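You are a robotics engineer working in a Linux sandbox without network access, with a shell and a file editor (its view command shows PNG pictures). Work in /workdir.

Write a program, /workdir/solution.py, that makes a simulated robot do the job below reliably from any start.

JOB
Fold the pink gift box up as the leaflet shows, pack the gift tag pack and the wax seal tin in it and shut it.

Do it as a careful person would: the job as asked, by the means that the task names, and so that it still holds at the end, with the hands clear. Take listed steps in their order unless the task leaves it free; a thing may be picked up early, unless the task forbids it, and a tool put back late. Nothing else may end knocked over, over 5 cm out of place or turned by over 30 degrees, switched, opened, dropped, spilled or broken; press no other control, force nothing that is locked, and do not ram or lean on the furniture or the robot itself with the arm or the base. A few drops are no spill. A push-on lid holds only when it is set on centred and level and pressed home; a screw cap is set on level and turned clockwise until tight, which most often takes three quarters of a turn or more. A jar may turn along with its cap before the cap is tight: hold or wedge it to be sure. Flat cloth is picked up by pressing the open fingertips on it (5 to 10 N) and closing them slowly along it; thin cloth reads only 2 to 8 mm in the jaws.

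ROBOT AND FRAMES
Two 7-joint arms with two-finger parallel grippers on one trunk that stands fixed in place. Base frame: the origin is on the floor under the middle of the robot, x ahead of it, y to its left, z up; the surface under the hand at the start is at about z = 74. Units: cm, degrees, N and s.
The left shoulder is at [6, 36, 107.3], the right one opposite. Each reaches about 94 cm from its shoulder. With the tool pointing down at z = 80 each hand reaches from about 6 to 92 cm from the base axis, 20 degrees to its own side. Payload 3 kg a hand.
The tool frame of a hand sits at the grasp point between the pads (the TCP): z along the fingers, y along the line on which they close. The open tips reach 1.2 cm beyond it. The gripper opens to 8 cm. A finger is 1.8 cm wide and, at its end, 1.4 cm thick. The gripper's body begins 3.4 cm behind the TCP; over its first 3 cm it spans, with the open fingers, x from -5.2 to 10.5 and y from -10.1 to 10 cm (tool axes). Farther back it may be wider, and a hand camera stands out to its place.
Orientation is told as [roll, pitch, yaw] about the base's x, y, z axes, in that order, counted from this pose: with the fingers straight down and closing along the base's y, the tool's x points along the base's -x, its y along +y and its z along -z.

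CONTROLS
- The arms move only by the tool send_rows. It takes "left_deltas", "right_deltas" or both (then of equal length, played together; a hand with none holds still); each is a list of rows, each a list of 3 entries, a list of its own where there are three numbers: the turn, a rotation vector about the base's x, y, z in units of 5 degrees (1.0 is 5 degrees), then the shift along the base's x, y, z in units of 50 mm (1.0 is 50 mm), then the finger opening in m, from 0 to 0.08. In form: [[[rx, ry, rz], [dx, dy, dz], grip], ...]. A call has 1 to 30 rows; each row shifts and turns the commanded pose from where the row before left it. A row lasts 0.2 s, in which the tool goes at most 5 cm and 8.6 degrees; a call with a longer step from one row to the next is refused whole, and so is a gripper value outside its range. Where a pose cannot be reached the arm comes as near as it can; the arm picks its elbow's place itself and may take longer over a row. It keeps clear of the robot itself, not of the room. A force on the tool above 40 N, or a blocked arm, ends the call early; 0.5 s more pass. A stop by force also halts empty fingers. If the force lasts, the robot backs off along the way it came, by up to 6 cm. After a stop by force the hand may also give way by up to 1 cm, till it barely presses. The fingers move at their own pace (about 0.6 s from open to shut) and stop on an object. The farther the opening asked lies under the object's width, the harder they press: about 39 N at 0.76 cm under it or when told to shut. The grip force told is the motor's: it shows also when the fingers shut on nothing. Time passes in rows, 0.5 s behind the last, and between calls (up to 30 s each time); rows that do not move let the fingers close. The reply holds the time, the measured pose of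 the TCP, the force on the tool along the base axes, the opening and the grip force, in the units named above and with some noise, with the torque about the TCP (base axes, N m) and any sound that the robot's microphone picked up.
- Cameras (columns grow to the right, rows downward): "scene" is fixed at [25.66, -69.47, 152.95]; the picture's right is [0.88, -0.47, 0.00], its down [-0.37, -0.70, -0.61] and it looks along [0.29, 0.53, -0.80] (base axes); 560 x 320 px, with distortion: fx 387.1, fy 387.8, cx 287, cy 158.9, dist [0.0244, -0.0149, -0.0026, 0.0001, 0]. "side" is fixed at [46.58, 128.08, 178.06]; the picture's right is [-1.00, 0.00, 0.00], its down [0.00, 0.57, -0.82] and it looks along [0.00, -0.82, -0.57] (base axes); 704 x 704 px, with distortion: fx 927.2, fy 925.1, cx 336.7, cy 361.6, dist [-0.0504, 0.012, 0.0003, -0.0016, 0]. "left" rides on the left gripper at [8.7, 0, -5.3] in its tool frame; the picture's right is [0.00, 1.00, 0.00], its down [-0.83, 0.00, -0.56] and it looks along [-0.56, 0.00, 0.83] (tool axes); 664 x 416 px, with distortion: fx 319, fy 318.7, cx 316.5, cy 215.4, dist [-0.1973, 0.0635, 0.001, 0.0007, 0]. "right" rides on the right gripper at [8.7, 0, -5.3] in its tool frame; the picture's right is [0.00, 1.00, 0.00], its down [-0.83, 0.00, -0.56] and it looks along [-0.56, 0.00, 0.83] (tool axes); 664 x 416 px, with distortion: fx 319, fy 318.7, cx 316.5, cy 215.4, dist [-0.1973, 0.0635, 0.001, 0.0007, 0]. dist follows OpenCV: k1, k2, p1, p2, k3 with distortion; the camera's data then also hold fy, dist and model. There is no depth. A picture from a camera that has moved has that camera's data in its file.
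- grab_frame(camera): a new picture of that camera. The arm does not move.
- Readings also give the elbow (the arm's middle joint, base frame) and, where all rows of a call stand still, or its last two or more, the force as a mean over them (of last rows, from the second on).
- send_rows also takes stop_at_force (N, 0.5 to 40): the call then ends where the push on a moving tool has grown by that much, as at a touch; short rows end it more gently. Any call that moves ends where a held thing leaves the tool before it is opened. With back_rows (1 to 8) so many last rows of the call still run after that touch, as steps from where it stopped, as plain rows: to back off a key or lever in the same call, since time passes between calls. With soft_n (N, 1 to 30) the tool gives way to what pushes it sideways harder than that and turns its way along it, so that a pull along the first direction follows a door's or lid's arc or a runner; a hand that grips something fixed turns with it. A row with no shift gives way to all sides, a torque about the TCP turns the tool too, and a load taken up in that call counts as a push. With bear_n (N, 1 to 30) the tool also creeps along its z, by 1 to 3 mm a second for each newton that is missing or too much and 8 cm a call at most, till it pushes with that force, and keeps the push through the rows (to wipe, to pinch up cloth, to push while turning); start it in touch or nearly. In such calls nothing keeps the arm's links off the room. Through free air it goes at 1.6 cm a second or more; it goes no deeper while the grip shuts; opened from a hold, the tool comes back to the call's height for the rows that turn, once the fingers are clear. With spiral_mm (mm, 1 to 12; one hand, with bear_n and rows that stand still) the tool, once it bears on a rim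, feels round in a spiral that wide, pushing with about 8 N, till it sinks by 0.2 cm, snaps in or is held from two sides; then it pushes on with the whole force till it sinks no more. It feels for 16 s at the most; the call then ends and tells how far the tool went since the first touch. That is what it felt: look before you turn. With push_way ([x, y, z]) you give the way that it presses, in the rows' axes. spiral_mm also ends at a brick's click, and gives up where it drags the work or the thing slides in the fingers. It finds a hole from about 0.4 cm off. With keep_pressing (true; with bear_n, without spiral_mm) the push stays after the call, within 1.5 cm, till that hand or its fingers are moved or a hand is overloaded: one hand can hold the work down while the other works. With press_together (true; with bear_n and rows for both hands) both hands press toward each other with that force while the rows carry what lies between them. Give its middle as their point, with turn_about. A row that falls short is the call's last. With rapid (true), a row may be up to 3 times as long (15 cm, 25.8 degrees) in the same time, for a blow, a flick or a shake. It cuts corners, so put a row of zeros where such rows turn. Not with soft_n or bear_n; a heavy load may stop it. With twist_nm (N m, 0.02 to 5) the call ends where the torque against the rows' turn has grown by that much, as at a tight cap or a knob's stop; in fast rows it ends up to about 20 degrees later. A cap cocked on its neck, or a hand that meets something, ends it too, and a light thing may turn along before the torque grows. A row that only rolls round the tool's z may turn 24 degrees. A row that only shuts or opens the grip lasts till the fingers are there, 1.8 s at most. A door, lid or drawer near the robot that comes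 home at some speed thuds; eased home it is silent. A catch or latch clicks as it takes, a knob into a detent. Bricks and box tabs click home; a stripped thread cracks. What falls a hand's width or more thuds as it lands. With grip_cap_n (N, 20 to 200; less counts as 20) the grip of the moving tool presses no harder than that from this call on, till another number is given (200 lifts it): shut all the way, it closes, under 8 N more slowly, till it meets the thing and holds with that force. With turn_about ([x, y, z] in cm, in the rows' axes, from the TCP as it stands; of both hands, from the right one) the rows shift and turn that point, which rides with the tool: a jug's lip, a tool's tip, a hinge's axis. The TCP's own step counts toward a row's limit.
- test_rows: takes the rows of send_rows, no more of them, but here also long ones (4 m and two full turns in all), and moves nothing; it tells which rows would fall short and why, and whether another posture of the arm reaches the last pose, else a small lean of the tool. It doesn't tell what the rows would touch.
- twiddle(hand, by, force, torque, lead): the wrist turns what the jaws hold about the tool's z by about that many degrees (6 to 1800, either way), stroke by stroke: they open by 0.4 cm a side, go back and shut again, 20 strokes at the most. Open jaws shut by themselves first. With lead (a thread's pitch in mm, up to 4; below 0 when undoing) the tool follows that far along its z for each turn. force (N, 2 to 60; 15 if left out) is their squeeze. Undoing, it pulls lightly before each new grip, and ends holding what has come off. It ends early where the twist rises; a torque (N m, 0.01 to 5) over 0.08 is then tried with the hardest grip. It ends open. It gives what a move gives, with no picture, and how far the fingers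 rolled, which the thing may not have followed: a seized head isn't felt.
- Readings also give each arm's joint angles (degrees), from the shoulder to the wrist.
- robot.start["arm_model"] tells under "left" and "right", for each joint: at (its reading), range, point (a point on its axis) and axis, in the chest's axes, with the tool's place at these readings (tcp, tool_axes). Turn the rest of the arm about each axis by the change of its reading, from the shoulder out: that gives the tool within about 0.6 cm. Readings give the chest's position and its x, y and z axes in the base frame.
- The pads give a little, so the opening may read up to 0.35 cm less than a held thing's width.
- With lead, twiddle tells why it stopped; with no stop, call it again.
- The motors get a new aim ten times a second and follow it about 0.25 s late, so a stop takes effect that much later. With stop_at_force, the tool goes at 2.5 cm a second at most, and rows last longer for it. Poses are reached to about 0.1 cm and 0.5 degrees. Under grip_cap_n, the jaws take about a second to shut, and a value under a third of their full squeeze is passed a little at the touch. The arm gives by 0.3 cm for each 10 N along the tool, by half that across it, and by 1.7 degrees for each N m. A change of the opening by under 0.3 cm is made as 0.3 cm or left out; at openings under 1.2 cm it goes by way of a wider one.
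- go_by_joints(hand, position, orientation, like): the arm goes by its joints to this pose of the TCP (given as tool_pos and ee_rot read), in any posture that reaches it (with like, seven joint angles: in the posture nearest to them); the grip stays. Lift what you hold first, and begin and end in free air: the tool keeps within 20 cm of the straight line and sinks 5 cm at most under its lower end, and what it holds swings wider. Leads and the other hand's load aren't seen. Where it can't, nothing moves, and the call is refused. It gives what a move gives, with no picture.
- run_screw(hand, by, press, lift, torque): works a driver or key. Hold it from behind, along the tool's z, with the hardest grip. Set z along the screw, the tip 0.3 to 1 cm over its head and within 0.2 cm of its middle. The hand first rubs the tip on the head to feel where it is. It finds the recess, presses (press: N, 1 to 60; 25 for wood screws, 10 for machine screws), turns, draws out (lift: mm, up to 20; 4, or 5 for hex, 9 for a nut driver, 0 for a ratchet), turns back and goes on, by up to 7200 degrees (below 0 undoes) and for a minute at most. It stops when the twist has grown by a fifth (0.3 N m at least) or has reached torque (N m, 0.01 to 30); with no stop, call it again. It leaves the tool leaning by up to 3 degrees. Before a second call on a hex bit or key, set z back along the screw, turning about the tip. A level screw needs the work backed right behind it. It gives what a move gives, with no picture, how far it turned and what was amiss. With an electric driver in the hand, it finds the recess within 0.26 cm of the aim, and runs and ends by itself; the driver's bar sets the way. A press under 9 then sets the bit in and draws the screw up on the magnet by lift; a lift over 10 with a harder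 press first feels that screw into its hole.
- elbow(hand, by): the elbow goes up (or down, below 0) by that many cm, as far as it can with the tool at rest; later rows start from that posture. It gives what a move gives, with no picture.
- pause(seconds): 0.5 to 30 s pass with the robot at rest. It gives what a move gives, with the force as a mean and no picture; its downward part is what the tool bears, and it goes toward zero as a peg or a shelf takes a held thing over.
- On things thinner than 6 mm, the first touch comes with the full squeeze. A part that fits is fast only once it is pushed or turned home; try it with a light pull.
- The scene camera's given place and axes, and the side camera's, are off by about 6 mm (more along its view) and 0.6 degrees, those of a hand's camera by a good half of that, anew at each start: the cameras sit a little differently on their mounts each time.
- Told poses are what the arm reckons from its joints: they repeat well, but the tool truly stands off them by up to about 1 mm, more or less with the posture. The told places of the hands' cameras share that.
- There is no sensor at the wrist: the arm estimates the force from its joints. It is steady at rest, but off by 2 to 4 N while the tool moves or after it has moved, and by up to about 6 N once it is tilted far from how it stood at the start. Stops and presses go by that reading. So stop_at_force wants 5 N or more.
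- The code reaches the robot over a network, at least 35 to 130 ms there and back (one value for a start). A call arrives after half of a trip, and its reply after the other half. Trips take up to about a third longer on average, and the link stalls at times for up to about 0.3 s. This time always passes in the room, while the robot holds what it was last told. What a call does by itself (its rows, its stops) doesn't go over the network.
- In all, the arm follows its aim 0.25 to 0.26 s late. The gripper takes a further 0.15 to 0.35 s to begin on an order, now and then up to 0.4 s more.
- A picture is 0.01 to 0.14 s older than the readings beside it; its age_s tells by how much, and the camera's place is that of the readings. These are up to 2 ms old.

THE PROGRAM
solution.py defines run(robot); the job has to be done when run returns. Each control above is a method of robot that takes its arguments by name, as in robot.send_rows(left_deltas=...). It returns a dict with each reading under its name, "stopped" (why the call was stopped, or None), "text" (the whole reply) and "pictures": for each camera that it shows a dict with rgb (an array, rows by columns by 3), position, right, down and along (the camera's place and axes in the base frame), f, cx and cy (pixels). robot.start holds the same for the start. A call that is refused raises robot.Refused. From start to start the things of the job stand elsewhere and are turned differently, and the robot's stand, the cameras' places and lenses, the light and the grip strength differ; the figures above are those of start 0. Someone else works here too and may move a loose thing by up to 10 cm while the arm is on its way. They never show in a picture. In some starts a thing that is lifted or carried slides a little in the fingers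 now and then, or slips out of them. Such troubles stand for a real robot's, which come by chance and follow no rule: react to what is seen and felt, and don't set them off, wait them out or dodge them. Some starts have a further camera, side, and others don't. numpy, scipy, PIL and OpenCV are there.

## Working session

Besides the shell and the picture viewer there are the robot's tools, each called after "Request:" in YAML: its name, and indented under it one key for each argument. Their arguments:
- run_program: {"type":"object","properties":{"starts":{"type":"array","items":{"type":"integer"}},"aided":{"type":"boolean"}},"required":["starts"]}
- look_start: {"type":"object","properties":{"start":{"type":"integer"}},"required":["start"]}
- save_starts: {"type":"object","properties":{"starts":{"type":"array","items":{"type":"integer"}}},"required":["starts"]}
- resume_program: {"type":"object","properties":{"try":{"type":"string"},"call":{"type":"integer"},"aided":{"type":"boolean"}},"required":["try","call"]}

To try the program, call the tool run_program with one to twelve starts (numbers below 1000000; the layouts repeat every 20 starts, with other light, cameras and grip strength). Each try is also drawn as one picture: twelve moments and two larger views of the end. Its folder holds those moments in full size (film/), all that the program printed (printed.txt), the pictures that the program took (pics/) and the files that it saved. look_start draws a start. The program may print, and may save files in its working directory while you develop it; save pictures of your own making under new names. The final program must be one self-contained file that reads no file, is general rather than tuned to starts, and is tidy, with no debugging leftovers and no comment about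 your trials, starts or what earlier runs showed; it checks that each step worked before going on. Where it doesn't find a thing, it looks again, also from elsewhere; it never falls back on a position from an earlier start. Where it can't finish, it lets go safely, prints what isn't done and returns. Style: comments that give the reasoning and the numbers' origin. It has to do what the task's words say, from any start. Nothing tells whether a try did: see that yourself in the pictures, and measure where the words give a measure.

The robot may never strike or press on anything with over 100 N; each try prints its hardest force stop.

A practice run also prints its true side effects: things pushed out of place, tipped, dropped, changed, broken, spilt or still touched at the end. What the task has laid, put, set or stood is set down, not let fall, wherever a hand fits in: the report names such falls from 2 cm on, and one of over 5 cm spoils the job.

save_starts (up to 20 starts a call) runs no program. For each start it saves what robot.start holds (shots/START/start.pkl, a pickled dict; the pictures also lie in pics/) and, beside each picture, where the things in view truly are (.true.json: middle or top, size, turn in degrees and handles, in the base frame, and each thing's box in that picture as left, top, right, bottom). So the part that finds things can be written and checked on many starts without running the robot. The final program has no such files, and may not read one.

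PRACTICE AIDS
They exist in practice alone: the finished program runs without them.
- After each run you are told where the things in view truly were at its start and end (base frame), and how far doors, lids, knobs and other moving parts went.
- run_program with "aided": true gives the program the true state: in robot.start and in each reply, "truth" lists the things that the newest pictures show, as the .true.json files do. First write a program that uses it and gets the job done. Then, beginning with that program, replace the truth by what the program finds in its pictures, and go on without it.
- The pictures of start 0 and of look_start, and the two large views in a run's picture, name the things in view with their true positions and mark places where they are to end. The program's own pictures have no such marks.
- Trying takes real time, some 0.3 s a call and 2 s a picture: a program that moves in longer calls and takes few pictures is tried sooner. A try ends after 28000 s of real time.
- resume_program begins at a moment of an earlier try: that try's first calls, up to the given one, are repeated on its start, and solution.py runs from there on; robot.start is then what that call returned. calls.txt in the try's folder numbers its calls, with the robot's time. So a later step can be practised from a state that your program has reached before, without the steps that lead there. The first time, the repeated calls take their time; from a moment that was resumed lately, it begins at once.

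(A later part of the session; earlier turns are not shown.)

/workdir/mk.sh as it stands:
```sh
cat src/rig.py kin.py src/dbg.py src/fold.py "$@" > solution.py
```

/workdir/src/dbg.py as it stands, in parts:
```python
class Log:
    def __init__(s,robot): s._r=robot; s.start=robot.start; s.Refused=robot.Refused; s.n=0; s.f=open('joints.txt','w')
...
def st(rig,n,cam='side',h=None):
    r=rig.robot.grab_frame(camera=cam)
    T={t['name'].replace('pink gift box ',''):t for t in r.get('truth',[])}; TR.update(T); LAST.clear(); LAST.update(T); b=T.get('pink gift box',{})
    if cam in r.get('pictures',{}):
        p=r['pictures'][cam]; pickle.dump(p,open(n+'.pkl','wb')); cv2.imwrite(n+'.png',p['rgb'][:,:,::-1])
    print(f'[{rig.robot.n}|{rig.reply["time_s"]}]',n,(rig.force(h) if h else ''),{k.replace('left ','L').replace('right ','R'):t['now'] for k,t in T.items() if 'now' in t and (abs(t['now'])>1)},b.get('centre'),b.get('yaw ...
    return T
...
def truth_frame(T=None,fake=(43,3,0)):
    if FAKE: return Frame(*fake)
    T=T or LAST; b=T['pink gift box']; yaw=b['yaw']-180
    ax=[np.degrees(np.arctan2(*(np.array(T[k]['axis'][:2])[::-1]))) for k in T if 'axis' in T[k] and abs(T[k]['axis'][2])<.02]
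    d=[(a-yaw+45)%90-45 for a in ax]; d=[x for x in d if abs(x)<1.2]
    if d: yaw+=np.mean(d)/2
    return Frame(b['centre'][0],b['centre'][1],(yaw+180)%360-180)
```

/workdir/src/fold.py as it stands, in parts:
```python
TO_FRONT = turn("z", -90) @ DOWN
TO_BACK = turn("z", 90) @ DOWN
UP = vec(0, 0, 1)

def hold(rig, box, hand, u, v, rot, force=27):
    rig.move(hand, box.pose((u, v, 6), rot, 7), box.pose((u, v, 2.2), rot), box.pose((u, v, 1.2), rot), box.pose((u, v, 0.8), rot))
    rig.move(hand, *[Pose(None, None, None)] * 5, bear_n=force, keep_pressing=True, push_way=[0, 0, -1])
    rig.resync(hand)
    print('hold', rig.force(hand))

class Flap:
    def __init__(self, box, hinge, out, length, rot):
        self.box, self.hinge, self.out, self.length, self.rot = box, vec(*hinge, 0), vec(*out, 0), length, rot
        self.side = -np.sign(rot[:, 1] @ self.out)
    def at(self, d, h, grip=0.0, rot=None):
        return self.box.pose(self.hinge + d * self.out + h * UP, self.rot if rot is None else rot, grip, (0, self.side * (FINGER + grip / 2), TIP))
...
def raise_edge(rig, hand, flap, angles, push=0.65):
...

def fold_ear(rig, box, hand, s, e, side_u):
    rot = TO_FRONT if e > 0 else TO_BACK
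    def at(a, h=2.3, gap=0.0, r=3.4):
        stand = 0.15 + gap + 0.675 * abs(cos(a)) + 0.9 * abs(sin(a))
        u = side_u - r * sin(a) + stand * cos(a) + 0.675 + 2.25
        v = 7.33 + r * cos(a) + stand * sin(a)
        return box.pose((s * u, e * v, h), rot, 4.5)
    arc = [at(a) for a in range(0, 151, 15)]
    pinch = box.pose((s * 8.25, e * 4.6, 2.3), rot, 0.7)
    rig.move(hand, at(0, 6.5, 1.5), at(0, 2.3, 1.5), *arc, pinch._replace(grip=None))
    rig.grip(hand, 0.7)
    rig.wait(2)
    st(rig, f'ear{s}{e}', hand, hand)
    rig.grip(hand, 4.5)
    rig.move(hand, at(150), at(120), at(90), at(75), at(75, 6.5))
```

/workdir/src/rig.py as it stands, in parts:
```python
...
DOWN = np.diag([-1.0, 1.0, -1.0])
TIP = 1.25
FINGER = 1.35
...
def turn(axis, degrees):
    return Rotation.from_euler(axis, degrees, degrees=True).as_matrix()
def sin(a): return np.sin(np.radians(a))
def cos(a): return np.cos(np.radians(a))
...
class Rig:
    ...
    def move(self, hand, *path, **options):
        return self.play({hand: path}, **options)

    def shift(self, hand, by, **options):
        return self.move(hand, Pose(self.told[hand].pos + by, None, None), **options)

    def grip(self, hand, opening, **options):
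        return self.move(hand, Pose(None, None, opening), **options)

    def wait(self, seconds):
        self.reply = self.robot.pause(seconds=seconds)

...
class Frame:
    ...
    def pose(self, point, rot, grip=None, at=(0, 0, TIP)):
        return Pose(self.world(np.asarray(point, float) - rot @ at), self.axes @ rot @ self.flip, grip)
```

View /workdir/tmp/o.png

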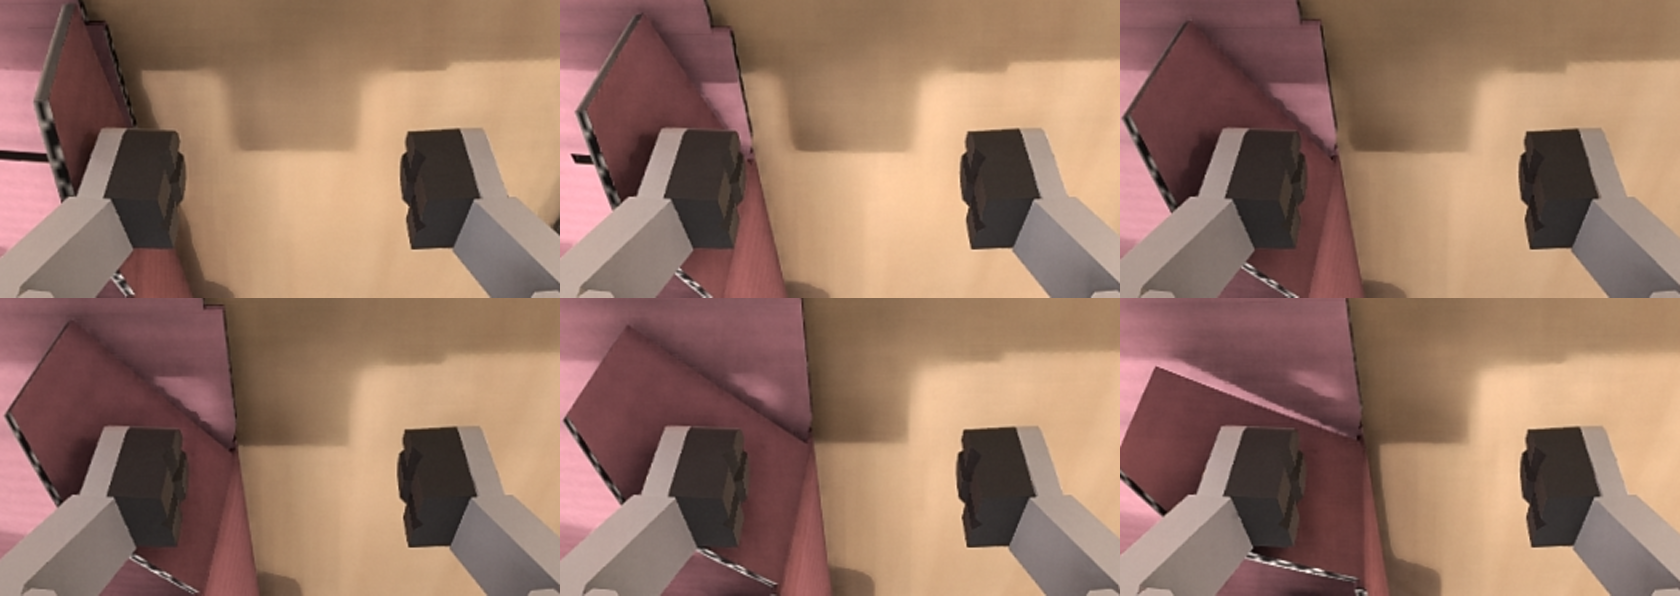

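View /workdir/runs/021_start4/film.png

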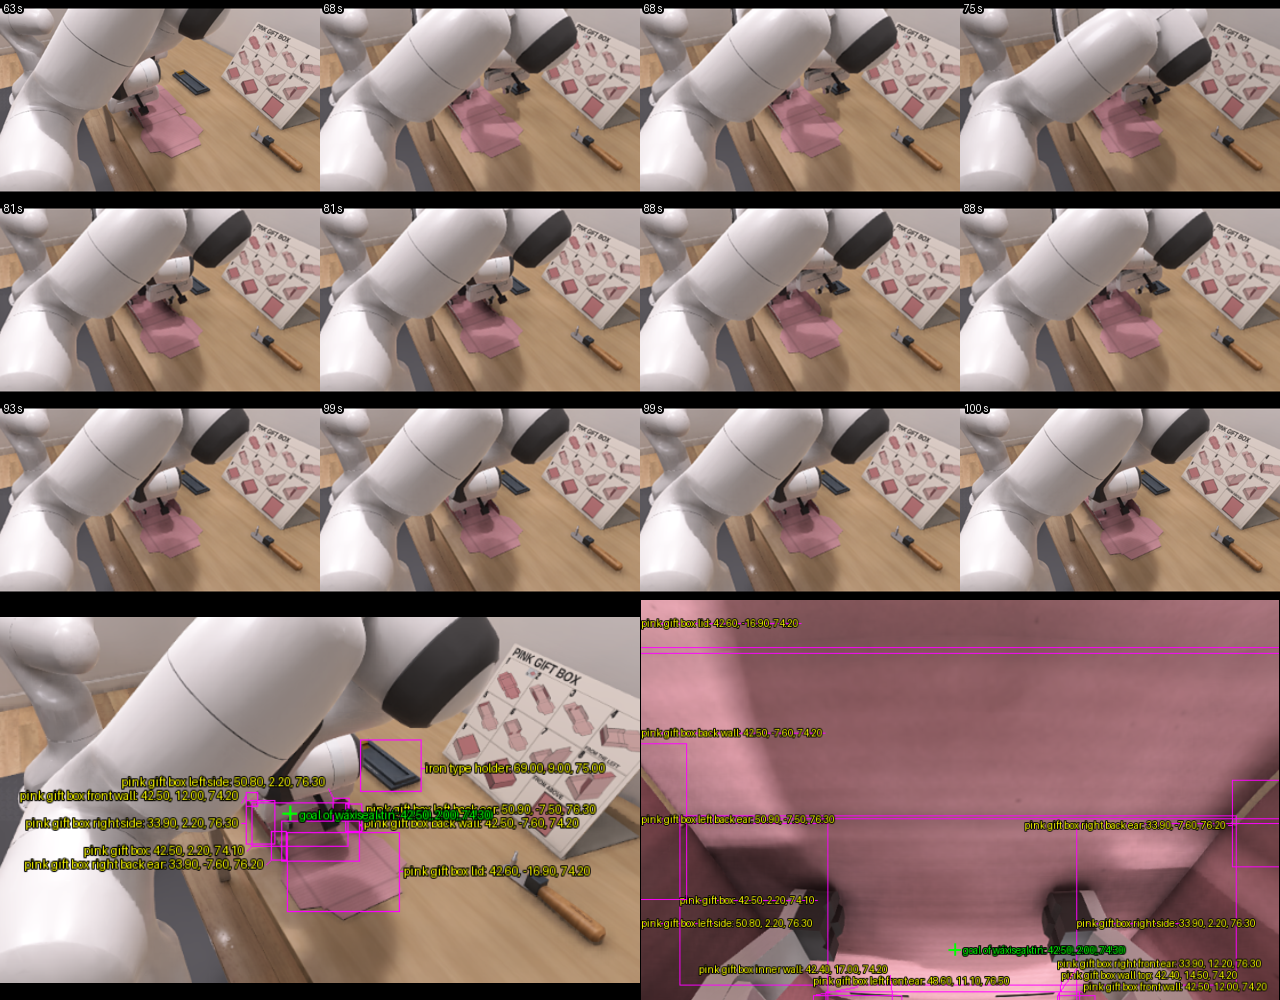

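```bash
cd /workdir && python - <<'E'
s=open('src/fold.py').read()
i=s.index('def fold_ear')
s=s[:i]+'''def pinch_side(rig, box, hand, s, v, rot, lean=4):
    rot = turn("y", s * lean) @ rot
    at = lambda h, g=None: box.pose((s * (8.15 + h * sin(lean)), v, h), rot, g)
    rig.move(hand, at(6.5, 3.5), at(2.2))
    rig.grip(hand, 0, grip_cap_n=60)

def release(rig, hand, opening=3.5, up=4.3):
    rig.grip(hand, opening)
    rig.shift(hand, up * UP)

def fold_ear(rig, box, hand, s, e, side_u):
    rot = TO_FRONT if e > 0 else TO_BACK
    def at(a, h=2.3, gap=0.0, r=3.6):
        stand = 0.15 + gap + 0.675 * abs(cos(a)) + 0.9 * abs(sin(a))
        u = side_u - r * sin(a) + stand * cos(a) + 0.675 + 2.25
        v = 7.33 + r * cos(a) + stand * sin(a)
        return box.pose((s * u, e * v, h), rot, 4.5)
    rig.move(hand, at(0, 6.5, 1.5), at(0, 2.3, 1.5))
    for a in range(0, 151, 30):
        ok = rig.move(hand, at(max(a - 15, 0)), at(a)); st(rig, f'a{s}_{a}', hand, hand)
        if not ok: return
    pinch = box.pose((s * (side_u - .2), e * 4.8, 2.3), rot, 0.9)
    rig.move(hand, pinch._replace(grip=None))
    rig.grip(hand, 0.9)
    rig.wait(2)
    st(rig, f'ear{s}{e}', hand, hand)
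    rig.grip(hand, 4.5)
    rig.move(hand, at(150), at(120), at(90), at(75), at(75, 6.5))
'''
open('src/fold.py','w').write(s)
E
cat > src/e1.py <<'E'
def run(robot):
    rig=Rig(Log(robot))
    st(rig,'s3'); box=truth_frame()
    for s in (1,-1):
        pinch_side(rig,box,'right',s,-6,TO_BACK)
        st(rig,'p',h='right')
        fold_ear(rig,box,'left',s,1,8.3)
        release(rig,'right')
        st(rig,'r')
E
sh mk.sh src/e1.py; sed -n 13,14p runs/019_start4/joints.txt; python fake.py 4 "$(sed -n 13p runs/019_start4/joints.txt | grep -o '\[[^]]*\]' | head -2 | paste -sd, | sed 's/.*/[&]/')" | grep -v '^\['
```

```text
16 send_rows 92.3 [-35.9, 47.0, 58.2, 124.5, -60.7, 45.3, -26.5] [-14.3, 46.7, 47.2, 130.1, -68.2, 28.3, -3.2] (9.0, (8, 6), (8, 15)) F [1.0, -0.2, -1.9] [-2.6, -5.3, 26.1] op 4.54 7.03
17 send_rows 95.0 [-30.2, 48.7, 52.9, 125.8, -66.1, 42.2, -21.3] [-14.8, 45.9, 47.4, 131.0, -67.6, 29.0, -3.9] (6.9, (8, 14), (8, 0)) F [1.0, 0.3, -1.0] [-1.5, -1.7, 1.0] op 4.51 7.03
      call 14 ['left'] gap (0.8, (8, 14), (8, 14)) ikerr 0.01
      call 16 ['left'] gap (-1.2, (8, 14), (8, 14)) ikerr 0.02
      call 18 ['left'] gap (-1.1, (8, 14), (8, 14)) ikerr 0.00
      call 19 ['left'] gap (-1.1, (8, 14), (8, 14)) ikerr 0.00
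      call 22 ['left'] gap (-1.1, (8, 14), (8, 14)) ikerr 0.00
      call 23 ['left'] gap (-1.2, (8, 14), (8, 14)) ikerr 0.01
      call 39 ['left'] gap (0.8, (8, 14), (8, 14)) ikerr 0.02
      call 41 ['left'] gap (-1.2, (8, 14), (8, 14)) ikerr 0.02
      call 43 ['left'] gap (-1.1, (8, 14), (8, 14)) ikerr 0.00
      call 44 ['left'] gap (-1.1, (8, 14), (8, 14)) ikerr 0.00
      call 47 ['left'] gap (-1.1, (8, 14), (8, 14)) ikerr 0.00
      call 48 ['left'] gap (-1.2, (8, 14), (8, 14)) ikerr 0.02
time 34.6
```

```bash
cd /workdir && sed -i 's/s,-6,TO_BACK/s,-6.3,TO_BACK/' src/e1.py && sed -i 's/e \* 4.8, 2.3/e * 5.0, 2.3/' src/fold.py && sh mk.sh src/e1.py
```

```text
(no output)
```

Request:
resume_program:
  try: "019_start4"
  call: 45
  aided: true

```text
start 4: the program ran to its end; ended at 135 s after 51 calls; force stops 0; side effects: none; picture: runs/022_start4/film.png
truly, at the start (base frame, cm): pink gift box middle [47.8, -7.8, 74.1], turned -180.0 degrees; gift tag pack middle [37.2, 15.1, 74.8], turned -24.0 degrees; pink gift box inside top [47.8, -8.0, 74.3], turned -180.0 degrees; wax seal tin middle [51.5, 15.2, 74.8], turned -75.0 degrees; pink gift box back wall middle [47.8, -17.6, 74.1], turned to -0.0 degrees (shut 90.0, open 0.0); pink gift box lid middle [47.9, -26.9, 74.1], turned to 0.0 degrees (shut 90.0, open 0.0); pink gift box left back ear middle [58.1, -17.5, 74.1], turned to 0.0 degrees (shut 90.0, open 0.0); pink gift box left lid wing middle [57.2, -27.1, 74.1], turned to 0.0 degrees (shut 90.0, open 0.0); pink gift box right back ear middle [37.5, -17.6, 74.1], turned to 0.0 degrees (shut 90.0, open 0.0); pink gift box right lid wing middle [38.6, -27.3, 74.1], turned to 0.0 degrees (shut 90.0, open 0.0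); pink gift box lid flap middle [48.0, -35.8, 74.1], turned to 0.0 degrees (shut 90.0, open 0.0); pink gift box left side middle [58.1, -7.7, 74.1], turned to 0.0 degrees (shut 90.0, open 0.0); pink gift box right side middle [37.4, -7.9, 74.1], turned to 0.0 degrees (shut 90.0, open 0.0); pink gift box front wall middle [47.7, 2.0, 74.1], turned to -0.0 degrees (shut 90.0, open 0.0); pink gift box left front ear middle [58.0, 2.3, 74.1], turned to -0.0 degrees (shut 90.0, open 0.0); pink gift box wall top middle [47.7, 4.5, 74.1], turned to -0.0 degrees (shut 90.0, open 0.0)
truly, at the end (base frame, cm): pink gift box middle [43.0, 2.8, 74.2], turned 180.0 degrees; gift tag pack middle [44.0, 40.0, 74.8], turned 90.0 degrees; pink gift box inside top [43.0, 2.6, 74.3], turned 180.0 degrees; wax seal tin middle [55.0, 38.0, 74.8], turned -75.0 degrees; pink gift box right front ear middle [37.2, 9.8, 76.8], turned to 98.4 degrees (shut 90.0, open 0.0); pink gift box right back ear middle [34.4, -6.9, 76.2], turned to -0.6 degrees (shut 90.0, open 0.0); pink gift box right side middle [34.5, 2.8, 76.3], turned to 79.3 degrees (shut 90.0, open 0.0); pink gift box front wall middle [43.1, 12.6, 74.2], turned to 0.1 degrees (shut 90.0, open 0.0); pink gift box wall top middle [43.1, 15.1, 74.2], turned to -0.0 degrees (shut 90.0, open 0.0); pink gift box back wall middle [43.0, -7.0, 74.2], turned to -0.0 degrees (shut 90.0, open 0.0); pink gift box inner wall middle [43.1, 17.6, 74.2], turned to -0.0 degrees (shut 90.0, open 0.0); pink gift box left front ear middle [49.0, 9.7, 76.8], turned to 97.3 degrees (shut 90.0, open 0.0); pink gift box right lid wing middle [33.6, -16.6, 74.2], turned to 0.1 degrees (shut 90.0, open 0.0); pink gift box lid middle [42.9, -16.3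, 74.1], turned to 0.0 degrees (shut 90.0, open 0.0); pink gift box left back ear middle [51.6, -7.0, 76.2], turned to -0.8 degrees (shut 90.0, open 0.0); pink gift box left side middle [51.6, 2.7, 76.3], turned to 78.8 degrees (shut 90.0, open 0.0)
truly, parts that move: pink gift box back wall turns from 90 (shut) to 0 (open) degrees: -0 at the start, -0.1 to 0.1 on the way, -0 at the end; pink gift box lid turns from 90 (shut) to 0 (open) degrees: 0 at the start, -0.1 to 0 on the way, 0 at the end; pink gift box left back ear turns from 90 (shut) to 0 (open) degrees: 0 at the start, -5.5 to 0.1 on the way, -0.8 at the end; pink gift box left lid wing turns from 90 (shut) to 0 (open) degrees: 0 at the start, 0 to 0 on the way, 0 at the end; pink gift box right back ear turns from 90 (shut) to 0 (open) degrees: 0 at the start, -0.6 to 0 on the way, -0.6 at the end; pink gift box right lid wing turns from 90 (shut) to 0 (open) degrees: 0 at the start, 0 to 0.1 on the way, 0.1 at the end; pink gift box lid flap turns from 90 (shut) to 0 (open) degrees: 0 at the start, 0 to 0 on the way, 0 at the end; pink gift box left side turns from 90 (shut) to 0 (open) degrees: 0 at the start, 0 to 137 on the way, 78.8 at the end
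[1|89.1] s3  {'Lside': 78.7, 'Rside': 79.0} [43.0, 2.8, 74.1] 179.0 
[4|91.7] p [ 0.  -0.9 -0.7] {'Lside': 85.8, 'Rside': 78.9} [43.1, 2.8, 74.1] 180.0 
[7|94.0] a1_0 [ 2.  -0.6 -0.9] {'Lfront ear': 7.8, 'Lside': 85.8, 'Rside': 78.9} [43.0, 2.8, 74.1] 180.0 
[9|95.2] a1_30 [2.7 1.  0.1] {'Lfront ear': 35.7, 'Lside': 85.9, 'Rside': 78.8} [43.0, 2.7, 74.1] -180.0 
[11|96.3] a1_60 [3.9 0.7 0.2] {'Lfront ear': 62.8, 'Lside': 85.8} [43.0, 2.7, 74.1] -180.0 
[13|97.5] a1_90 [ 1.6  0.  -0.8] {'Lfront ear': 90.4, 'Lside': 85.8, 'Rside': 78.8} [43.0, 2.7, 74.1] 180.0 
[15|98.6] a1_120 [ 1.4  1.1 -1.2] {'Lfront ear': 119.8, 'Lside': 85.7, 'Rside': 78.8} [43.1, 2.8, 74.2] 180.0 
[17|99.7] a1_150 [ 1.7 -0.8 -2.3] {'Lfront ear': 148.2, 'Lside': 85.7, 'Rside': 78.8} [43.1, 2.8, 74.2] 179.0 
[21|106.2] ear11 [ 3.1 -0.9 -2.1] {'Lfront ear': 172.0, 'Lside': 86.1, 'Rside': 78.8} [43.0, 2.7, 74.1] -180.0 
[26|111.0] r  {'Lfront ear': 97.4, 'Lside': 79.0, 'Rside': 78.8} [43.0, 2.8, 74.1] 180.0 
[29|114.3] p [ 0.2 -0.7 -0.5] {'Lfront ear': 97.3, 'Rside': 86.1, 'Lside': 78.8} [43.0, 2.8, 74.1] 180.0 
[32|118.1] a-1_0 [-1.  -1.5  0. ] {'Rfront ear': 5.3, 'Rside': 86.1, 'Lside': 78.8, 'Lfront ear': 97.3} [43.1, 2.8, 74.1] 180.0 
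[34|119.3] a-1_30 [-2.4 -2.6  3.2] {'Rfront ear': 27.2, 'Rside': 86.4, 'Lfront ear': 97.3, 'Lside': 78.8} [43.1, 2.7, 74.2] 179.0 
[36|120.4] a-1_60 [-3.6 -2.   4.7] {'Rfront ear': 57.6, 'Rside': 87.3, 'Lfront ear': 97.3, 'Lside': 78.8} [43.1, 2.7, 74.2] 179.0 
[38|121.6] a-1_90 [ 0.3  2.2 -1.5] {'Rfront ear': 88.8, 'Rside': 86.2, 'Lfront ear': 97.3, 'Lside': 78.8} [43.1, 2.7, 74.1] 179.0 
[40|122.7] a-1_120 [ 1.1  1.3 -1.1] {'Rfront ear': 119.4, 'Rside': 86.1, 'Lfront ear': 97.3, 'Lside': 78.8} [43.0, 2.8, 74.1] 180.0 
[42|123.9] a-1_150 [ 0.7  1.4 -2.1] {'Rfront ear': 150.6, 'Rside': 86.0, 'Lfront ear': 97.3, 'Lside': 78.8} [43.0, 2.8, 74.1] 180.0 
[46|130.1] ear-11 [ 0.2 -0.3 -2.3] {'Rfront ear': 170.9, 'Rside': 86.0, 'Lfront ear': 97.3, 'Lside': 78.8} [43.0, 2.8, 74.1] 180.0 
[51|135.2] r  {'Rfront ear': 98.4, 'Rside': 79.3, 'Lfront ear': 97.3, 'Lside': 78.8} [43.0, 2.8, 74.2] 180.0
```

```bash
cd /workdir && cat >> src/fold.py <<'E'

def lift_front(rig, box, hand):
    flap = Flap(box, (1.2, 7.65), (0, 1), 9.05, DOWN)
    raise_edge(rig, hand, flap, (0, 1, 3, 6, 10, 15, 20, 25, 30))
    return flap

def roll_front(rig, box, hand, u=1.2):
    def lead(v, h, g, tilt):
        return box.pose((u, v, h), turn("x", -tilt) @ DOWN, g, (0, -g / 2 - FINGER, TIP))
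    def trail(v, h, g, tilt):
        return box.pose((u, v, h), turn("x", -tilt) @ DOWN, g, (0, g / 2, TIP))
    g = 4.2
    rig.move(hand, lead(18, 4, g, 0), lead(18, 0.7, g, 0))
    st(rig, 'f0', hand, hand)
    rig.move(hand, *[lead(7.65 + 8.9 * cos(a) - .1, max(.6, 8.9 * sin(a) - 1.0), g, a / 6) for a in range(10, 71, 10)])
    st(rig, 'f1', hand, hand)
    for i, p in enumerate([(9.2, 7.8), (7.7, 7.8), (6.05, 7.4), (4.6, 6.4), (3.1, 5.3)]):
        if not rig.move(hand, lead(*p, g, 12)): return
        st(rig, f'f2{i}', hand, hand)
    for i, p in enumerate([(8.2, 2.7, 3.9, 12), (8.0, 1.9, 3.1, 10), (7.9, 1.4, 2.1, 8), (7.8, 1.3, 1.3, 6), (7.8, 1.3, 0.6, 4)]):
        if not rig.move(hand, trail(*p), trail(*p)): return
        st(rig, f'f3{i}', hand, hand)
    rig.grip(hand, 3)
    st(rig, 'f4', hand, hand)
    rig.shift(hand, 6 * UP)
E
cat > src/e1.py <<'E'
def run(robot):
    rig=Rig(Log(robot))
    st(rig,'s3'); box=truth_frame()
    rig.move('left',box.pose((1,18,8),DOWN,0))
    hold(rig,box,'right',-3.6,-4.7,turn('x',7)@TO_BACK,opening=3.6)
    lift_front(rig,box,'left')
    st(rig,'f','left','left')
    roll_front(rig,box,'left')
    st(rig,'f5')
E
sed -i 's/def hold(rig, box, hand, u, v, rot, force=27):/def hold(rig, box, hand, u, v, rot, force=27, opening=7):/; s/box.pose((u, v, 6), rot, 7)/box.pose((u, v, 6), rot, opening)/' src/fold.py
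cat > fk.sh <<'E'
#!/bin/sh
# sh fk.sh RUN N : dry run from the joints of that run's logged call N
python fake.py 4 "$(grep "^$2 " runs/$1*/joints.txt | grep -o '\[[^]]*\]' | head -2 | paste -sd, | sed 's/.*/[&]/')" | grep -v '^\['
E
sh mk.sh src/e1.py; tail -2 runs/022_start4/calls.txt; tail -1 runs/022_start4/joints.txt; sh fk.sh 022 50
```

```text
95 135.2 s send_rows
96 135.3 s grab_frame
50 send_rows 135.2 [-57.7, 69.5, 80.2, 152.7, -89.2, 67.3, 2.7] [-20.1, 29.2, 60.6, 145.7, -63.1, 31.4, 5.0] (3.8, (8, 14), (8, 14)) F [0.9, -0.1, -0.7] [-0.1, -1.6, -3.3] op 4.48 3.47
hold [0 0 0]
edge off -0.02 h -0.21
      call 23 ['left'] gap (1.4, (8, 6), (8, 15)) ikerr 0.00
      call 25 ['left'] gap (0.7, (8, 6), (8, 15)) ikerr 0.00
      call 27 ['left'] gap (0.4, (8, 6), (8, 15)) ikerr 0.01
      call 29 ['left'] gap (0.4, (8, 6), (8, 15)) ikerr 0.01
      call 31 ['left'] gap (0.4, (8, 6), (8, 15)) ikerr 0.02
      call 33 ['left'] gap (0.4, (8, 6), (8, 14)) ikerr 0.01
      call 35 ['left'] gap (0.4, (8, 6), (8, 14)) ikerr 0.01
      call 37 ['left'] gap (0.8, (8, 6), (8, 15)) ikerr 0.00
time 28.399999999999984
```

Request:
resume_program:
  try: "022_start4"
  call: 95
  aided: true

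```text
start 4: the program ran to its end; ended at 170 s after 38 calls; force stops 0; side effects: gift box is still touched; picture: runs/023_start4/film.png
truly, at the start (base frame, cm): pink gift box middle [47.8, -7.8, 74.1], turned -180.0 degrees; gift tag pack middle [37.2, 15.1, 74.8], turned -24.0 degrees; pink gift box inside top [47.8, -8.0, 74.3], turned -180.0 degrees; wax seal tin middle [51.5, 15.2, 74.8], turned -75.0 degrees; pink gift box back wall middle [47.8, -17.6, 74.1], turned to -0.0 degrees (shut 90.0, open 0.0); pink gift box lid middle [47.9, -26.9, 74.1], turned to 0.0 degrees (shut 90.0, open 0.0); pink gift box left back ear middle [58.1, -17.5, 74.1], turned to 0.0 degrees (shut 90.0, open 0.0); pink gift box left lid wing middle [57.2, -27.1, 74.1], turned to 0.0 degrees (shut 90.0, open 0.0); pink gift box right back ear middle [37.5, -17.6, 74.1], turned to 0.0 degrees (shut 90.0, open 0.0); pink gift box right lid wing middle [38.6, -27.3, 74.1], turned to 0.0 degrees (shut 90.0, open 0.0); pink gift box lid flap middle [48.0, -35.8, 74.1], turned to 0.0 degrees (shut 90.0, open 0.0); pink gift box left side middle [58.1, -7.7, 74.1], turned to 0.0 degrees (shut 90.0, open 0.0); pink gift box right side middle [37.4, -7.9, 74.1], turned to 0.0 degrees (shut 90.0, open 0.0); pink gift box front wall middle [47.7, 2.0, 74.1], turned to -0.0 degrees (shut 90.0, open 0.0); pink gift box left front ear middle [58.0, 2.3, 74.1], turned to -0.0 degrees (shut 90.0, open 0.0); pink gift box wall top middle [47.7, 4.5, 74.1], turned to -0.0 degrees (shut 90.0, open 0.0)
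truly, at the end (base frame, cm): pink gift box middle [43.1, 2.8, 74.1], turned 180.0 degrees; gift tag pack middle [44.0, 40.0, 74.8], turned 90.0 degrees; pink gift box inside top [43.1, 2.7, 74.3], turned 180.0 degrees; wax seal tin middle [55.0, 38.0, 74.8], turned -75.0 degrees; pink gift box back wall middle [43.0, -7.0, 74.1], turned to 0.3 degrees (shut 90.0, open 0.0); pink gift box right side middle [34.5, 2.9, 76.3], turned to 79.2 degrees (shut 90.0, open 0.0); pink gift box right back ear middle [34.4, -6.9, 76.2], turned to -0.5 degrees (shut 90.0, open 0.0); pink gift box left front ear middle [49.1, 9.8, 76.8], turned to 97.2 degrees (shut 90.0, open 0.0); pink gift box front wall middle [43.2, 12.7, 74.2], turned to 0.6 degrees (shut 90.0, open 0.0); pink gift box right front ear middle [37.2, 9.8, 76.8], turned to 98.4 degrees (shut 90.0, open 0.0); pink gift box wall top middle [43.2, 15.2, 74.2], turned to 1.2 degrees (shut 90.0, open 0.0); pink gift box inner wall middle [43.2, 17.6, 74.3], turned to -0.9 degrees (shut 90.0, open 0.0); pink gift box left side middle [51.7, 2.8, 76.3], turned to 78.8 degrees (shut 90.0, open 0.0); pink gift box left back ear middle [51.6, -7.0, 76.2], turned to -0.8 degrees (shut 90.0, open 0.0); pink gift box lid middle [42.9, -16.3, 74.2], turned to -0.2 degrees (shut 90.0, open 0.0); pink gift box right lid wing middle [33.6, -16.5, 74.2], turned to 0.1 degrees (shut 90.0, open 0.0)
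truly, parts that move: pink gift box back wall turns from 90 (shut) to 0 (open) degrees: -0 at the start, -0 to 0.3 on the way, 0.3 at the end; pink gift box lid turns from 90 (shut) to 0 (open) degrees: 0 at the start, -0.2 to 0 on the way, -0.2 at the end; pink gift box left back ear turns from 90 (shut) to 0 (open) degrees: 0 at the start, -0.8 to 0 on the way, -0.8 at the end; pink gift box left lid wing turns from 90 (shut) to 0 (open) degrees: 0 at the start, 0 to 0 on the way, 0 at the end; pink gift box right back ear turns from 90 (shut) to 0 (open) degrees: 0 at the start, -0.6 to 0 on the way, -0.5 at the end; pink gift box right lid wing turns from 90 (shut) to 0 (open) degrees: 0 at the start, 0 to 0.1 on the way, 0.1 at the end; pink gift box lid flap turns from 90 (shut) to 0 (open) degrees: 0 at the start, 0 to 0 on the way, 0 at the end; pink gift box left side turns from 90 (shut) to 0 (open) degrees: 0 at the start, 0 to 86.1 on the way, 78.8 at the end
[1|135.2] s3  {'Rfront ear': 98.4, 'Rside': 79.3, 'Lfront ear': 97.3, 'Lside': 78.8} [43.0, 2.8, 74.2] 180.0 
hold [-3.4 -5.2 29.1]
edge off 0.13 h 0.02
[10|150.8] f [ 1.8  5.5 -1.8] {'inner wall': 13.6, 'wall top': 16.8, 'Rside': 79.2, 'front wall': 16.0, 'Lfront ear': 97.2, 'Rfront ear': 98.4, 'Lside': 78.8} [43.1, 2.8, 74.1] 180.0 
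[12|152.9] f0 [ 1.  -1.3 -1.1] {'Rside': 79.2, 'wall top': 1.2, 'Rfront ear': 98.4, 'Lside': 78.8, 'Lfront ear': 97.2} [43.1, 2.8, 74.1] 180.0 
[14|155.9] f1 [ 0.7 -0.8 -0.5] {'Rside': 79.2, 'wall top': 1.2, 'Lfront ear': 97.2, 'Rfront ear': 98.4, 'Lside': 78.8} [43.1, 2.8, 74.1] 180.0 
[16|156.8] f20 [ 1.  -0.2  0.1] {'Rside': 79.2, 'wall top': 1.2, 'Lfront ear': 97.2, 'Rfront ear': 98.4, 'Lside': 78.8} [43.1, 2.8, 74.1] 180.0 
[18|157.7] f21 [ 1.1  0.5 -0.2] {'Rside': 79.2, 'wall top': 1.2, 'Lfront ear': 97.2, 'Rfront ear': 98.4, 'Lside': 78.8} [43.1, 2.8, 74.1] 180.0 
[20|158.7] f22 [ 1.6 -0.4  0. ] {'Rside': 79.2, 'Lfront ear': 97.2, 'wall top': 1.2, 'Rfront ear': 98.4, 'Lside': 78.8} [43.1, 2.8, 74.1] 180.0 
[22|159.6] f23 [ 0.1 -0.5 -0.5] {'Lfront ear': 97.2, 'Rside': 79.2, 'wall top': 1.2, 'Rfront ear': 98.4, 'Lside': 78.8} [43.1, 2.8, 74.1] 180.0 
[24|160.5] f24 [-0.3 -0.4 -0.7] {'Lfront ear': 97.2, 'Rside': 79.2, 'Rfront ear': 98.4, 'wall top': 1.2, 'Lside': 78.8} [43.1, 2.8, 74.1] 180.0 
[26|162.2] f30 [ 0.4 -1.8 -1.1] {'Lfront ear': 97.2, 'Rside': 79.2, 'Rfront ear': 98.4, 'wall top': 1.2, 'Lside': 78.8} [43.1, 2.8, 74.1] 180.0 
[28|163.8] f31 [ 0.8 -1.3 -1.7] {'Lfront ear': 97.2, 'wall top': 1.2, 'Rside': 79.2, 'Rfront ear': 98.4, 'Lside': 78.8} [43.1, 2.8, 74.1] 180.0 
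[30|165.4] f32 [ 0.6 -1.6 -2. ] {'Lfront ear': 97.2, 'wall top': 1.2, 'Rside': 79.2, 'Rfront ear': 98.4, 'Lside': 78.8} [43.1, 2.8, 74.1] 180.0 
[32|166.6] f33 [ 0.3 -2.  -1.8] {'Lfront ear': 97.2, 'wall top': 1.2, 'Rfront ear': 98.4, 'Rside': 79.2, 'Lside': 78.8} [43.1, 2.8, 74.1] 180.0 
[34|167.7] f34 [ 0.2 -2.4 -2.4] {'Lfront ear': 97.2, 'wall top': 1.2, 'Rfront ear': 98.4, 'Rside': 79.2, 'Lside': 78.8} [43.1, 2.8, 74.1] 180.0 
[36|169.0] f4 [ 0.3 -2.2 -2.4] {'Lfront ear': 97.2, 'wall top': 1.2, 'Rfront ear': 98.4, 'Rside': 79.2, 'Lside': 78.8} [43.1, 2.8, 74.1] 180.0 
[38|170.2] f5  {'Rside': 79.2, 'Lfront ear': 97.2, 'Rfront ear': 98.4, 'wall top': 1.2, 'Lside': 78.8} [43.1, 2.8, 74.1] 180.0
```

```bash
cd /workdir && python - <<'E'
s=open('src/fold.py').read()
i=s.index('def lift_front')
s=s[:i]+'''def roll_front(rig, box, hand, u=1.2):
    def lead(v, h, g, tilt):
        return box.pose((u, v, h), turn("x", -tilt) @ DOWN, g, (0, -g / 2 - FINGER, TIP))
    def trail(v, h, g, tilt):
        return box.pose((u, v, h), turn("x", -tilt) @ DOWN, g, (0, g / 2, TIP))
    g = 4.2
    flap = Flap(box, (u, 7.65), (0, 1), 9.05, DOWN, g)
    raise_edge(rig, hand, flap, (0, 1, 3, 6, 10, 15, 20, 25, 30))
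    st(rig, 'f0', hand, hand)
    for i, p in enumerate([(13.7, 5.6, g, 3), (12.3, 6.2, g, 6), (10.8, 6.7, g, 9), (9.2, 7.2, g, 12), (7.7, 7.5, g, 12), (6.05, 7.3, g, 12), (4.6, 6.4, g, 12), (3.1, 5.3, g, 12)]):
        if not rig.move(hand, lead(*p)): return
        st(rig, f'f2{i}', hand, hand)
    for i, p in enumerate([(8.2, 2.7, 3.9, 12), (8.0, 1.9, 3.1, 10), (7.9, 1.4, 2.1, 8), (7.8, 1.3, 1.3, 6), (7.8, 1.3, 0.6, 4)]):
        if not rig.move(hand, trail(*p), trail(*p)): return
        st(rig, f'f3{i}', hand, hand)
    rig.grip(hand, 3)
    st(rig, 'f4', hand, hand)
    rig.shift(hand, 6 * UP)
'''
s=s.replace("def __init__(self, box, hinge, out, length, rot):","def __init__(self, box, hinge, out, length, rot, grip=0.0):\n        self.grip = grip")
s=s.replace("def at(self, d, h, grip=0.0, rot=None):","def at(self, d, h, rot=None):\n        grip = self.grip")
open('src/fold.py','w').write(s)
E
cat > src/e1.py <<'E'
def run(robot):
    rig=Rig(Log(robot))
    st(rig,'s3'); box=truth_frame()
    rig.move('left',box.pose((1,20,8),DOWN,4.2))
    hold(rig,box,'right',-3.6,-4.7,turn('x',7)@TO_BACK,opening=3.6)
    roll_front(rig,box,'left')
    st(rig,'f5')
E
python - <<'E'
s=open('/workdir/src/dbg.py').read()
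s=s.replace("""{k.replace('left ','L').replace('right ','R'):t['now'] for k,t in T.items() if 'now' in t and (abs(t['now'])>1)}""","""' '.join(f"{AB[k]}={T[k]['now']:.0f}" for k in AB if k in T and abs(T[k]['now'])>1.5)""")
s=s.replace("TR={};","AB={'left side':'Ls','right side':'Rs','left front ear':'Lfe','right front ear':'Rfe','front wall':'FW','wall top':'WT','inner wall':'IW','left back ear':'Lbe','right back ear':'Rbe','back wall':'BW','lid':'LID','left lid wing':'Lw','right lid wing':'Rw','lid flap':'FL'}\nTR={};")
open('/workdir/src/dbg.py','w').write(s)
E
sh mk.sh src/e1.py; sh fk.sh 022 50 | head -3
```

```text
hold [0 0 0]
edge off -0.02 h -0.21
      call 25 ['left'] gap (1.4, (8, 6), (8, 15)) ikerr 0.00
```

Request:
resume_program:
  try: "022_start4"
  call: 95
  aided: true

```text
start 4: the program ran to its end; ended at 167 s after 40 calls; force stops 0; side effects: gift box is still touched; picture: runs/024_start4/film.png
truly, at the start (base frame, cm): pink gift box middle [47.8, -7.8, 74.1], turned -180.0 degrees; gift tag pack middle [37.2, 15.1, 74.8], turned -24.0 degrees; pink gift box inside top [47.8, -8.0, 74.3], turned -180.0 degrees; wax seal tin middle [51.5, 15.2, 74.8], turned -75.0 degrees; pink gift box back wall middle [47.8, -17.6, 74.1], turned to -0.0 degrees (shut 90.0, open 0.0); pink gift box lid middle [47.9, -26.9, 74.1], turned to 0.0 degrees (shut 90.0, open 0.0); pink gift box left back ear middle [58.1, -17.5, 74.1], turned to 0.0 degrees (shut 90.0, open 0.0); pink gift box left lid wing middle [57.2, -27.1, 74.1], turned to 0.0 degrees (shut 90.0, open 0.0); pink gift box right back ear middle [37.5, -17.6, 74.1], turned to 0.0 degrees (shut 90.0, open 0.0); pink gift box right lid wing middle [38.6, -27.3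, 74.1], turned to 0.0 degrees (shut 90.0, open 0.0); pink gift box lid flap middle [48.0, -35.8, 74.1], turned to 0.0 degrees (shut 90.0, open 0.0); pink gift box left side middle [58.1, -7.7, 74.1], turned to 0.0 degrees (shut 90.0, open 0.0); pink gift box right side middle [37.4, -7.9, 74.1], turned to 0.0 degrees (shut 90.0, open 0.0); pink gift box front wall middle [47.7, 2.0, 74.1], turned to -0.0 degrees (shut 90.0, open 0.0); pink gift box left front ear middle [58.0, 2.3, 74.1], turned to -0.0 degrees (shut 90.0, open 0.0); pink gift box wall top middle [47.7, 4.5, 74.1], turned to -0.0 degrees (shut 90.0, open 0.0)
truly, at the end (base frame, cm): pink gift box middle [43.1, 2.8, 74.1], turned 179.0 degrees; gift tag pack middle [44.0, 40.0, 74.8], turned 90.0 degrees; pink gift box inside top [43.1, 2.6, 74.3], turned 179.0 degrees; wax seal tin middle [55.0, 38.0, 74.8], turned -75.0 degrees; pink gift box back wall middle [43.0, -7.0, 74.1], turned to 0.3 degrees (shut 90.0, open 0.0); pink gift box right side middle [34.5, 2.9, 76.3], turned to 79.2 degrees (shut 90.0, open 0.0); pink gift box right back ear middle [34.4, -6.9, 76.2], turned to -0.6 degrees (shut 90.0, open 0.0); pink gift box left front ear middle [49.1, 9.7, 76.8], turned to 97.2 degrees (shut 90.0, open 0.0); pink gift box front wall middle [43.2, 12.6, 74.2], turned to 2.4 degrees (shut 90.0, open 0.0); pink gift box right front ear middle [37.2, 9.8, 76.8], turned to 98.4 degrees (shut 90.0, open 0.0); pink gift box wall top middle [43.2, 15.1, 74.4], turned to 15.6 degrees (shut 90.0, open 0.0); pink gift box inner wall middle [43.2, 17.4, 75.2], turned to 0.1 degrees (shut 90.0, open 0.0); pink gift box left side middle [51.7, 2.7, 76.3], turned to 78.8 degrees (shut 90.0, open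 0.0); pink gift box left back ear middle [51.6, -7.0, 76.2], turned to -0.8 degrees (shut 90.0, open 0.0); pink gift box lid middle [42.9, -16.3, 74.2], turned to -0.2 degrees (shut 90.0, open 0.0); pink gift box right lid wing middle [33.6, -16.5, 74.2], turned to 0.1 degrees (shut 90.0, open 0.0)
truly, parts that move: pink gift box back wall turns from 90 (shut) to 0 (open) degrees: -0 at the start, -0 to 0.3 on the way, 0.3 at the end; pink gift box lid turns from 90 (shut) to 0 (open) degrees: 0 at the start, -0.2 to 0 on the way, -0.2 at the end; pink gift box left back ear turns from 90 (shut) to 0 (open) degrees: 0 at the start, -0.8 to 0 on the way, -0.8 at the end; pink gift box left lid wing turns from 90 (shut) to 0 (open) degrees: 0 at the start, 0 to 0 on the way, 0 at the end; pink gift box right back ear turns from 90 (shut) to 0 (open) degrees: 0 at the start, -0.6 to 0 on the way, -0.6 at the end; pink gift box right lid wing turns from 90 (shut) to 0 (open) degrees: 0 at the start, 0 to 0.1 on the way, 0.1 at the end; pink gift box lid flap turns from 90 (shut) to 0 (open) degrees: 0 at the start, 0 to 0 on the way, 0 at the end; pink gift box left side turns from 90 (shut) to 0 (open) degrees: 0 at the start, 0 to 78.8 on the way, 78.8 at the end
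[1|135.2] s3  Ls=79 Rs=79 Lfe=97 Rfe=98 [43.0, 2.8, 74.2] 180.0 
hold [-1.8 -3.8 26.2]
edge off 0.22 h 0.03
[10|149.9] f0 [ 1.7  5.2 -1.6] Ls=79 Rs=79 Lfe=97 Rfe=98 FW=17 WT=14 IW=12 [43.1, 2.8, 74.1] 179.0 
[12|150.8] f20 [ 0.5  5.9 -0.3] Ls=79 Rs=79 Lfe=97 Rfe=98 FW=17 WT=33 IW=16 [43.1, 2.8, 74.1] 179.0 
[14|151.8] f21 [-0.9 -0.2 -1.2] Ls=79 Rs=79 Lfe=97 Rfe=98 FW=2 WT=16 [43.1, 2.8, 74.1] 179.0 
[16|152.7] f22 [1.  0.  0.6] Ls=79 Rs=79 Lfe=97 Rfe=98 FW=2 WT=16 [43.1, 2.8, 74.1] 179.0 
[18|153.6] f23 [ 0.8 -0.1 -0.6] Ls=79 Rs=79 Lfe=97 Rfe=98 FW=2 WT=16 [43.1, 2.8, 74.1] 179.0 
[20|154.6] f24 [-0.2 -0.2 -0.2] Ls=79 Rs=79 Lfe=97 Rfe=98 FW=2 WT=16 [43.1, 2.8, 74.1] 179.0 
[22|155.5] f25 [ 1.1  0.5 -0.7] Ls=79 Rs=79 Lfe=97 Rfe=98 FW=2 WT=16 [43.1, 2.8, 74.1] 179.0 
[24|156.4] f26 [ 1.1  0.  -0.8] Ls=79 Rs=79 Lfe=97 Rfe=98 FW=2 WT=16 [43.1, 2.8, 74.1] 179.0 
[26|157.4] f27 [ 0.6 -0.7  1.5] Ls=79 Rs=79 Lfe=97 Rfe=98 FW=2 WT=16 [43.1, 2.8, 74.1] 179.0 
[28|159.0] f30 [ 0.7 -0.3  1.8] Ls=79 Rs=79 Lfe=97 Rfe=98 FW=2 WT=16 [43.1, 2.8, 74.1] 179.0 
[30|160.2] f31 [ 0.4 -0.3  0.3] Ls=79 Rs=79 Lfe=97 Rfe=98 FW=2 WT=16 [43.1, 2.8, 74.1] 179.0 
[32|161.3] f32 [ 0.  -0.8 -1.2] Ls=79 Rs=79 Lfe=97 Rfe=98 FW=2 WT=16 [43.1, 2.8, 74.1] 179.0 
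[34|162.9] f33 [-0.4 -1.3  0.3] Ls=79 Rs=79 Lfe=97 Rfe=98 FW=2 WT=16 [43.1, 2.8, 74.1] 179.0 
[36|164.0] f34 [ 0.4 -1.3 -0.3] Ls=79 Rs=79 Lfe=97 Rfe=98 FW=2 WT=16 [43.1, 2.8, 74.1] 179.0 
[38|165.4] f4 [ 0.5 -1.5 -0.7] Ls=79 Rs=79 Lfe=97 Rfe=98 FW=2 WT=16 [43.1, 2.8, 74.1] 179.0 
[40|166.5] f5  Ls=79 Rs=79 Lfe=97 Rfe=98 FW=2 WT=16 [43.1, 2.8, 74.1] 179.0
```

```bash
cd /workdir && python - <<'E'
s=open('src/fold.py').read()
s=s.replace("""raise_edge(rig, hand, flap, (0, 1, 3, 6, 10, 15, 20, 25, 30))
""","""raise_edge(rig, hand, flap, (0, 1, 3, 6, 10, 15, 20), push=.55)
    off = flap.hinge[1] - 7.65
    def polar(a, r, tilt):
        return (7.65 + off + r * cos(a), r * sin(a), g, tilt)
""")
s=s.replace("[(13.7, 5.6, g, 3), (12.3, 6.2, g, 6), (10.8, 6.7, g, 9), (9.2, 7.2, g, 12), (7.7, 7.5, g, 12), (6.05, 7.3, g, 12), (4.6, 6.4, g, 12), (3.1, 5.3, g, 12)]",
"[polar(30, 8.55, 6), polar(40, 8.55, 13), polar(50, 8.5, 20), polar(48, 7.3, 20), polar(60, 7.3, 20), polar(75, 7.3, 20), polar(90, 7.3, 20), (6.05, 7.2, g, 17), (4.6, 6.4, g, 14), (3.1, 5.3, g, 12)]")
open('src/fold.py','w').write(s)
E
sh mk.sh src/e1.py; sh fk.sh 022 50 | head -3
```

```text
hold [0 0 0]
edge off -0.02 h -0.21
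      call 29 ['left'] gap (1.4, (8, 6), (8, 15)) ikerr 0.00
```

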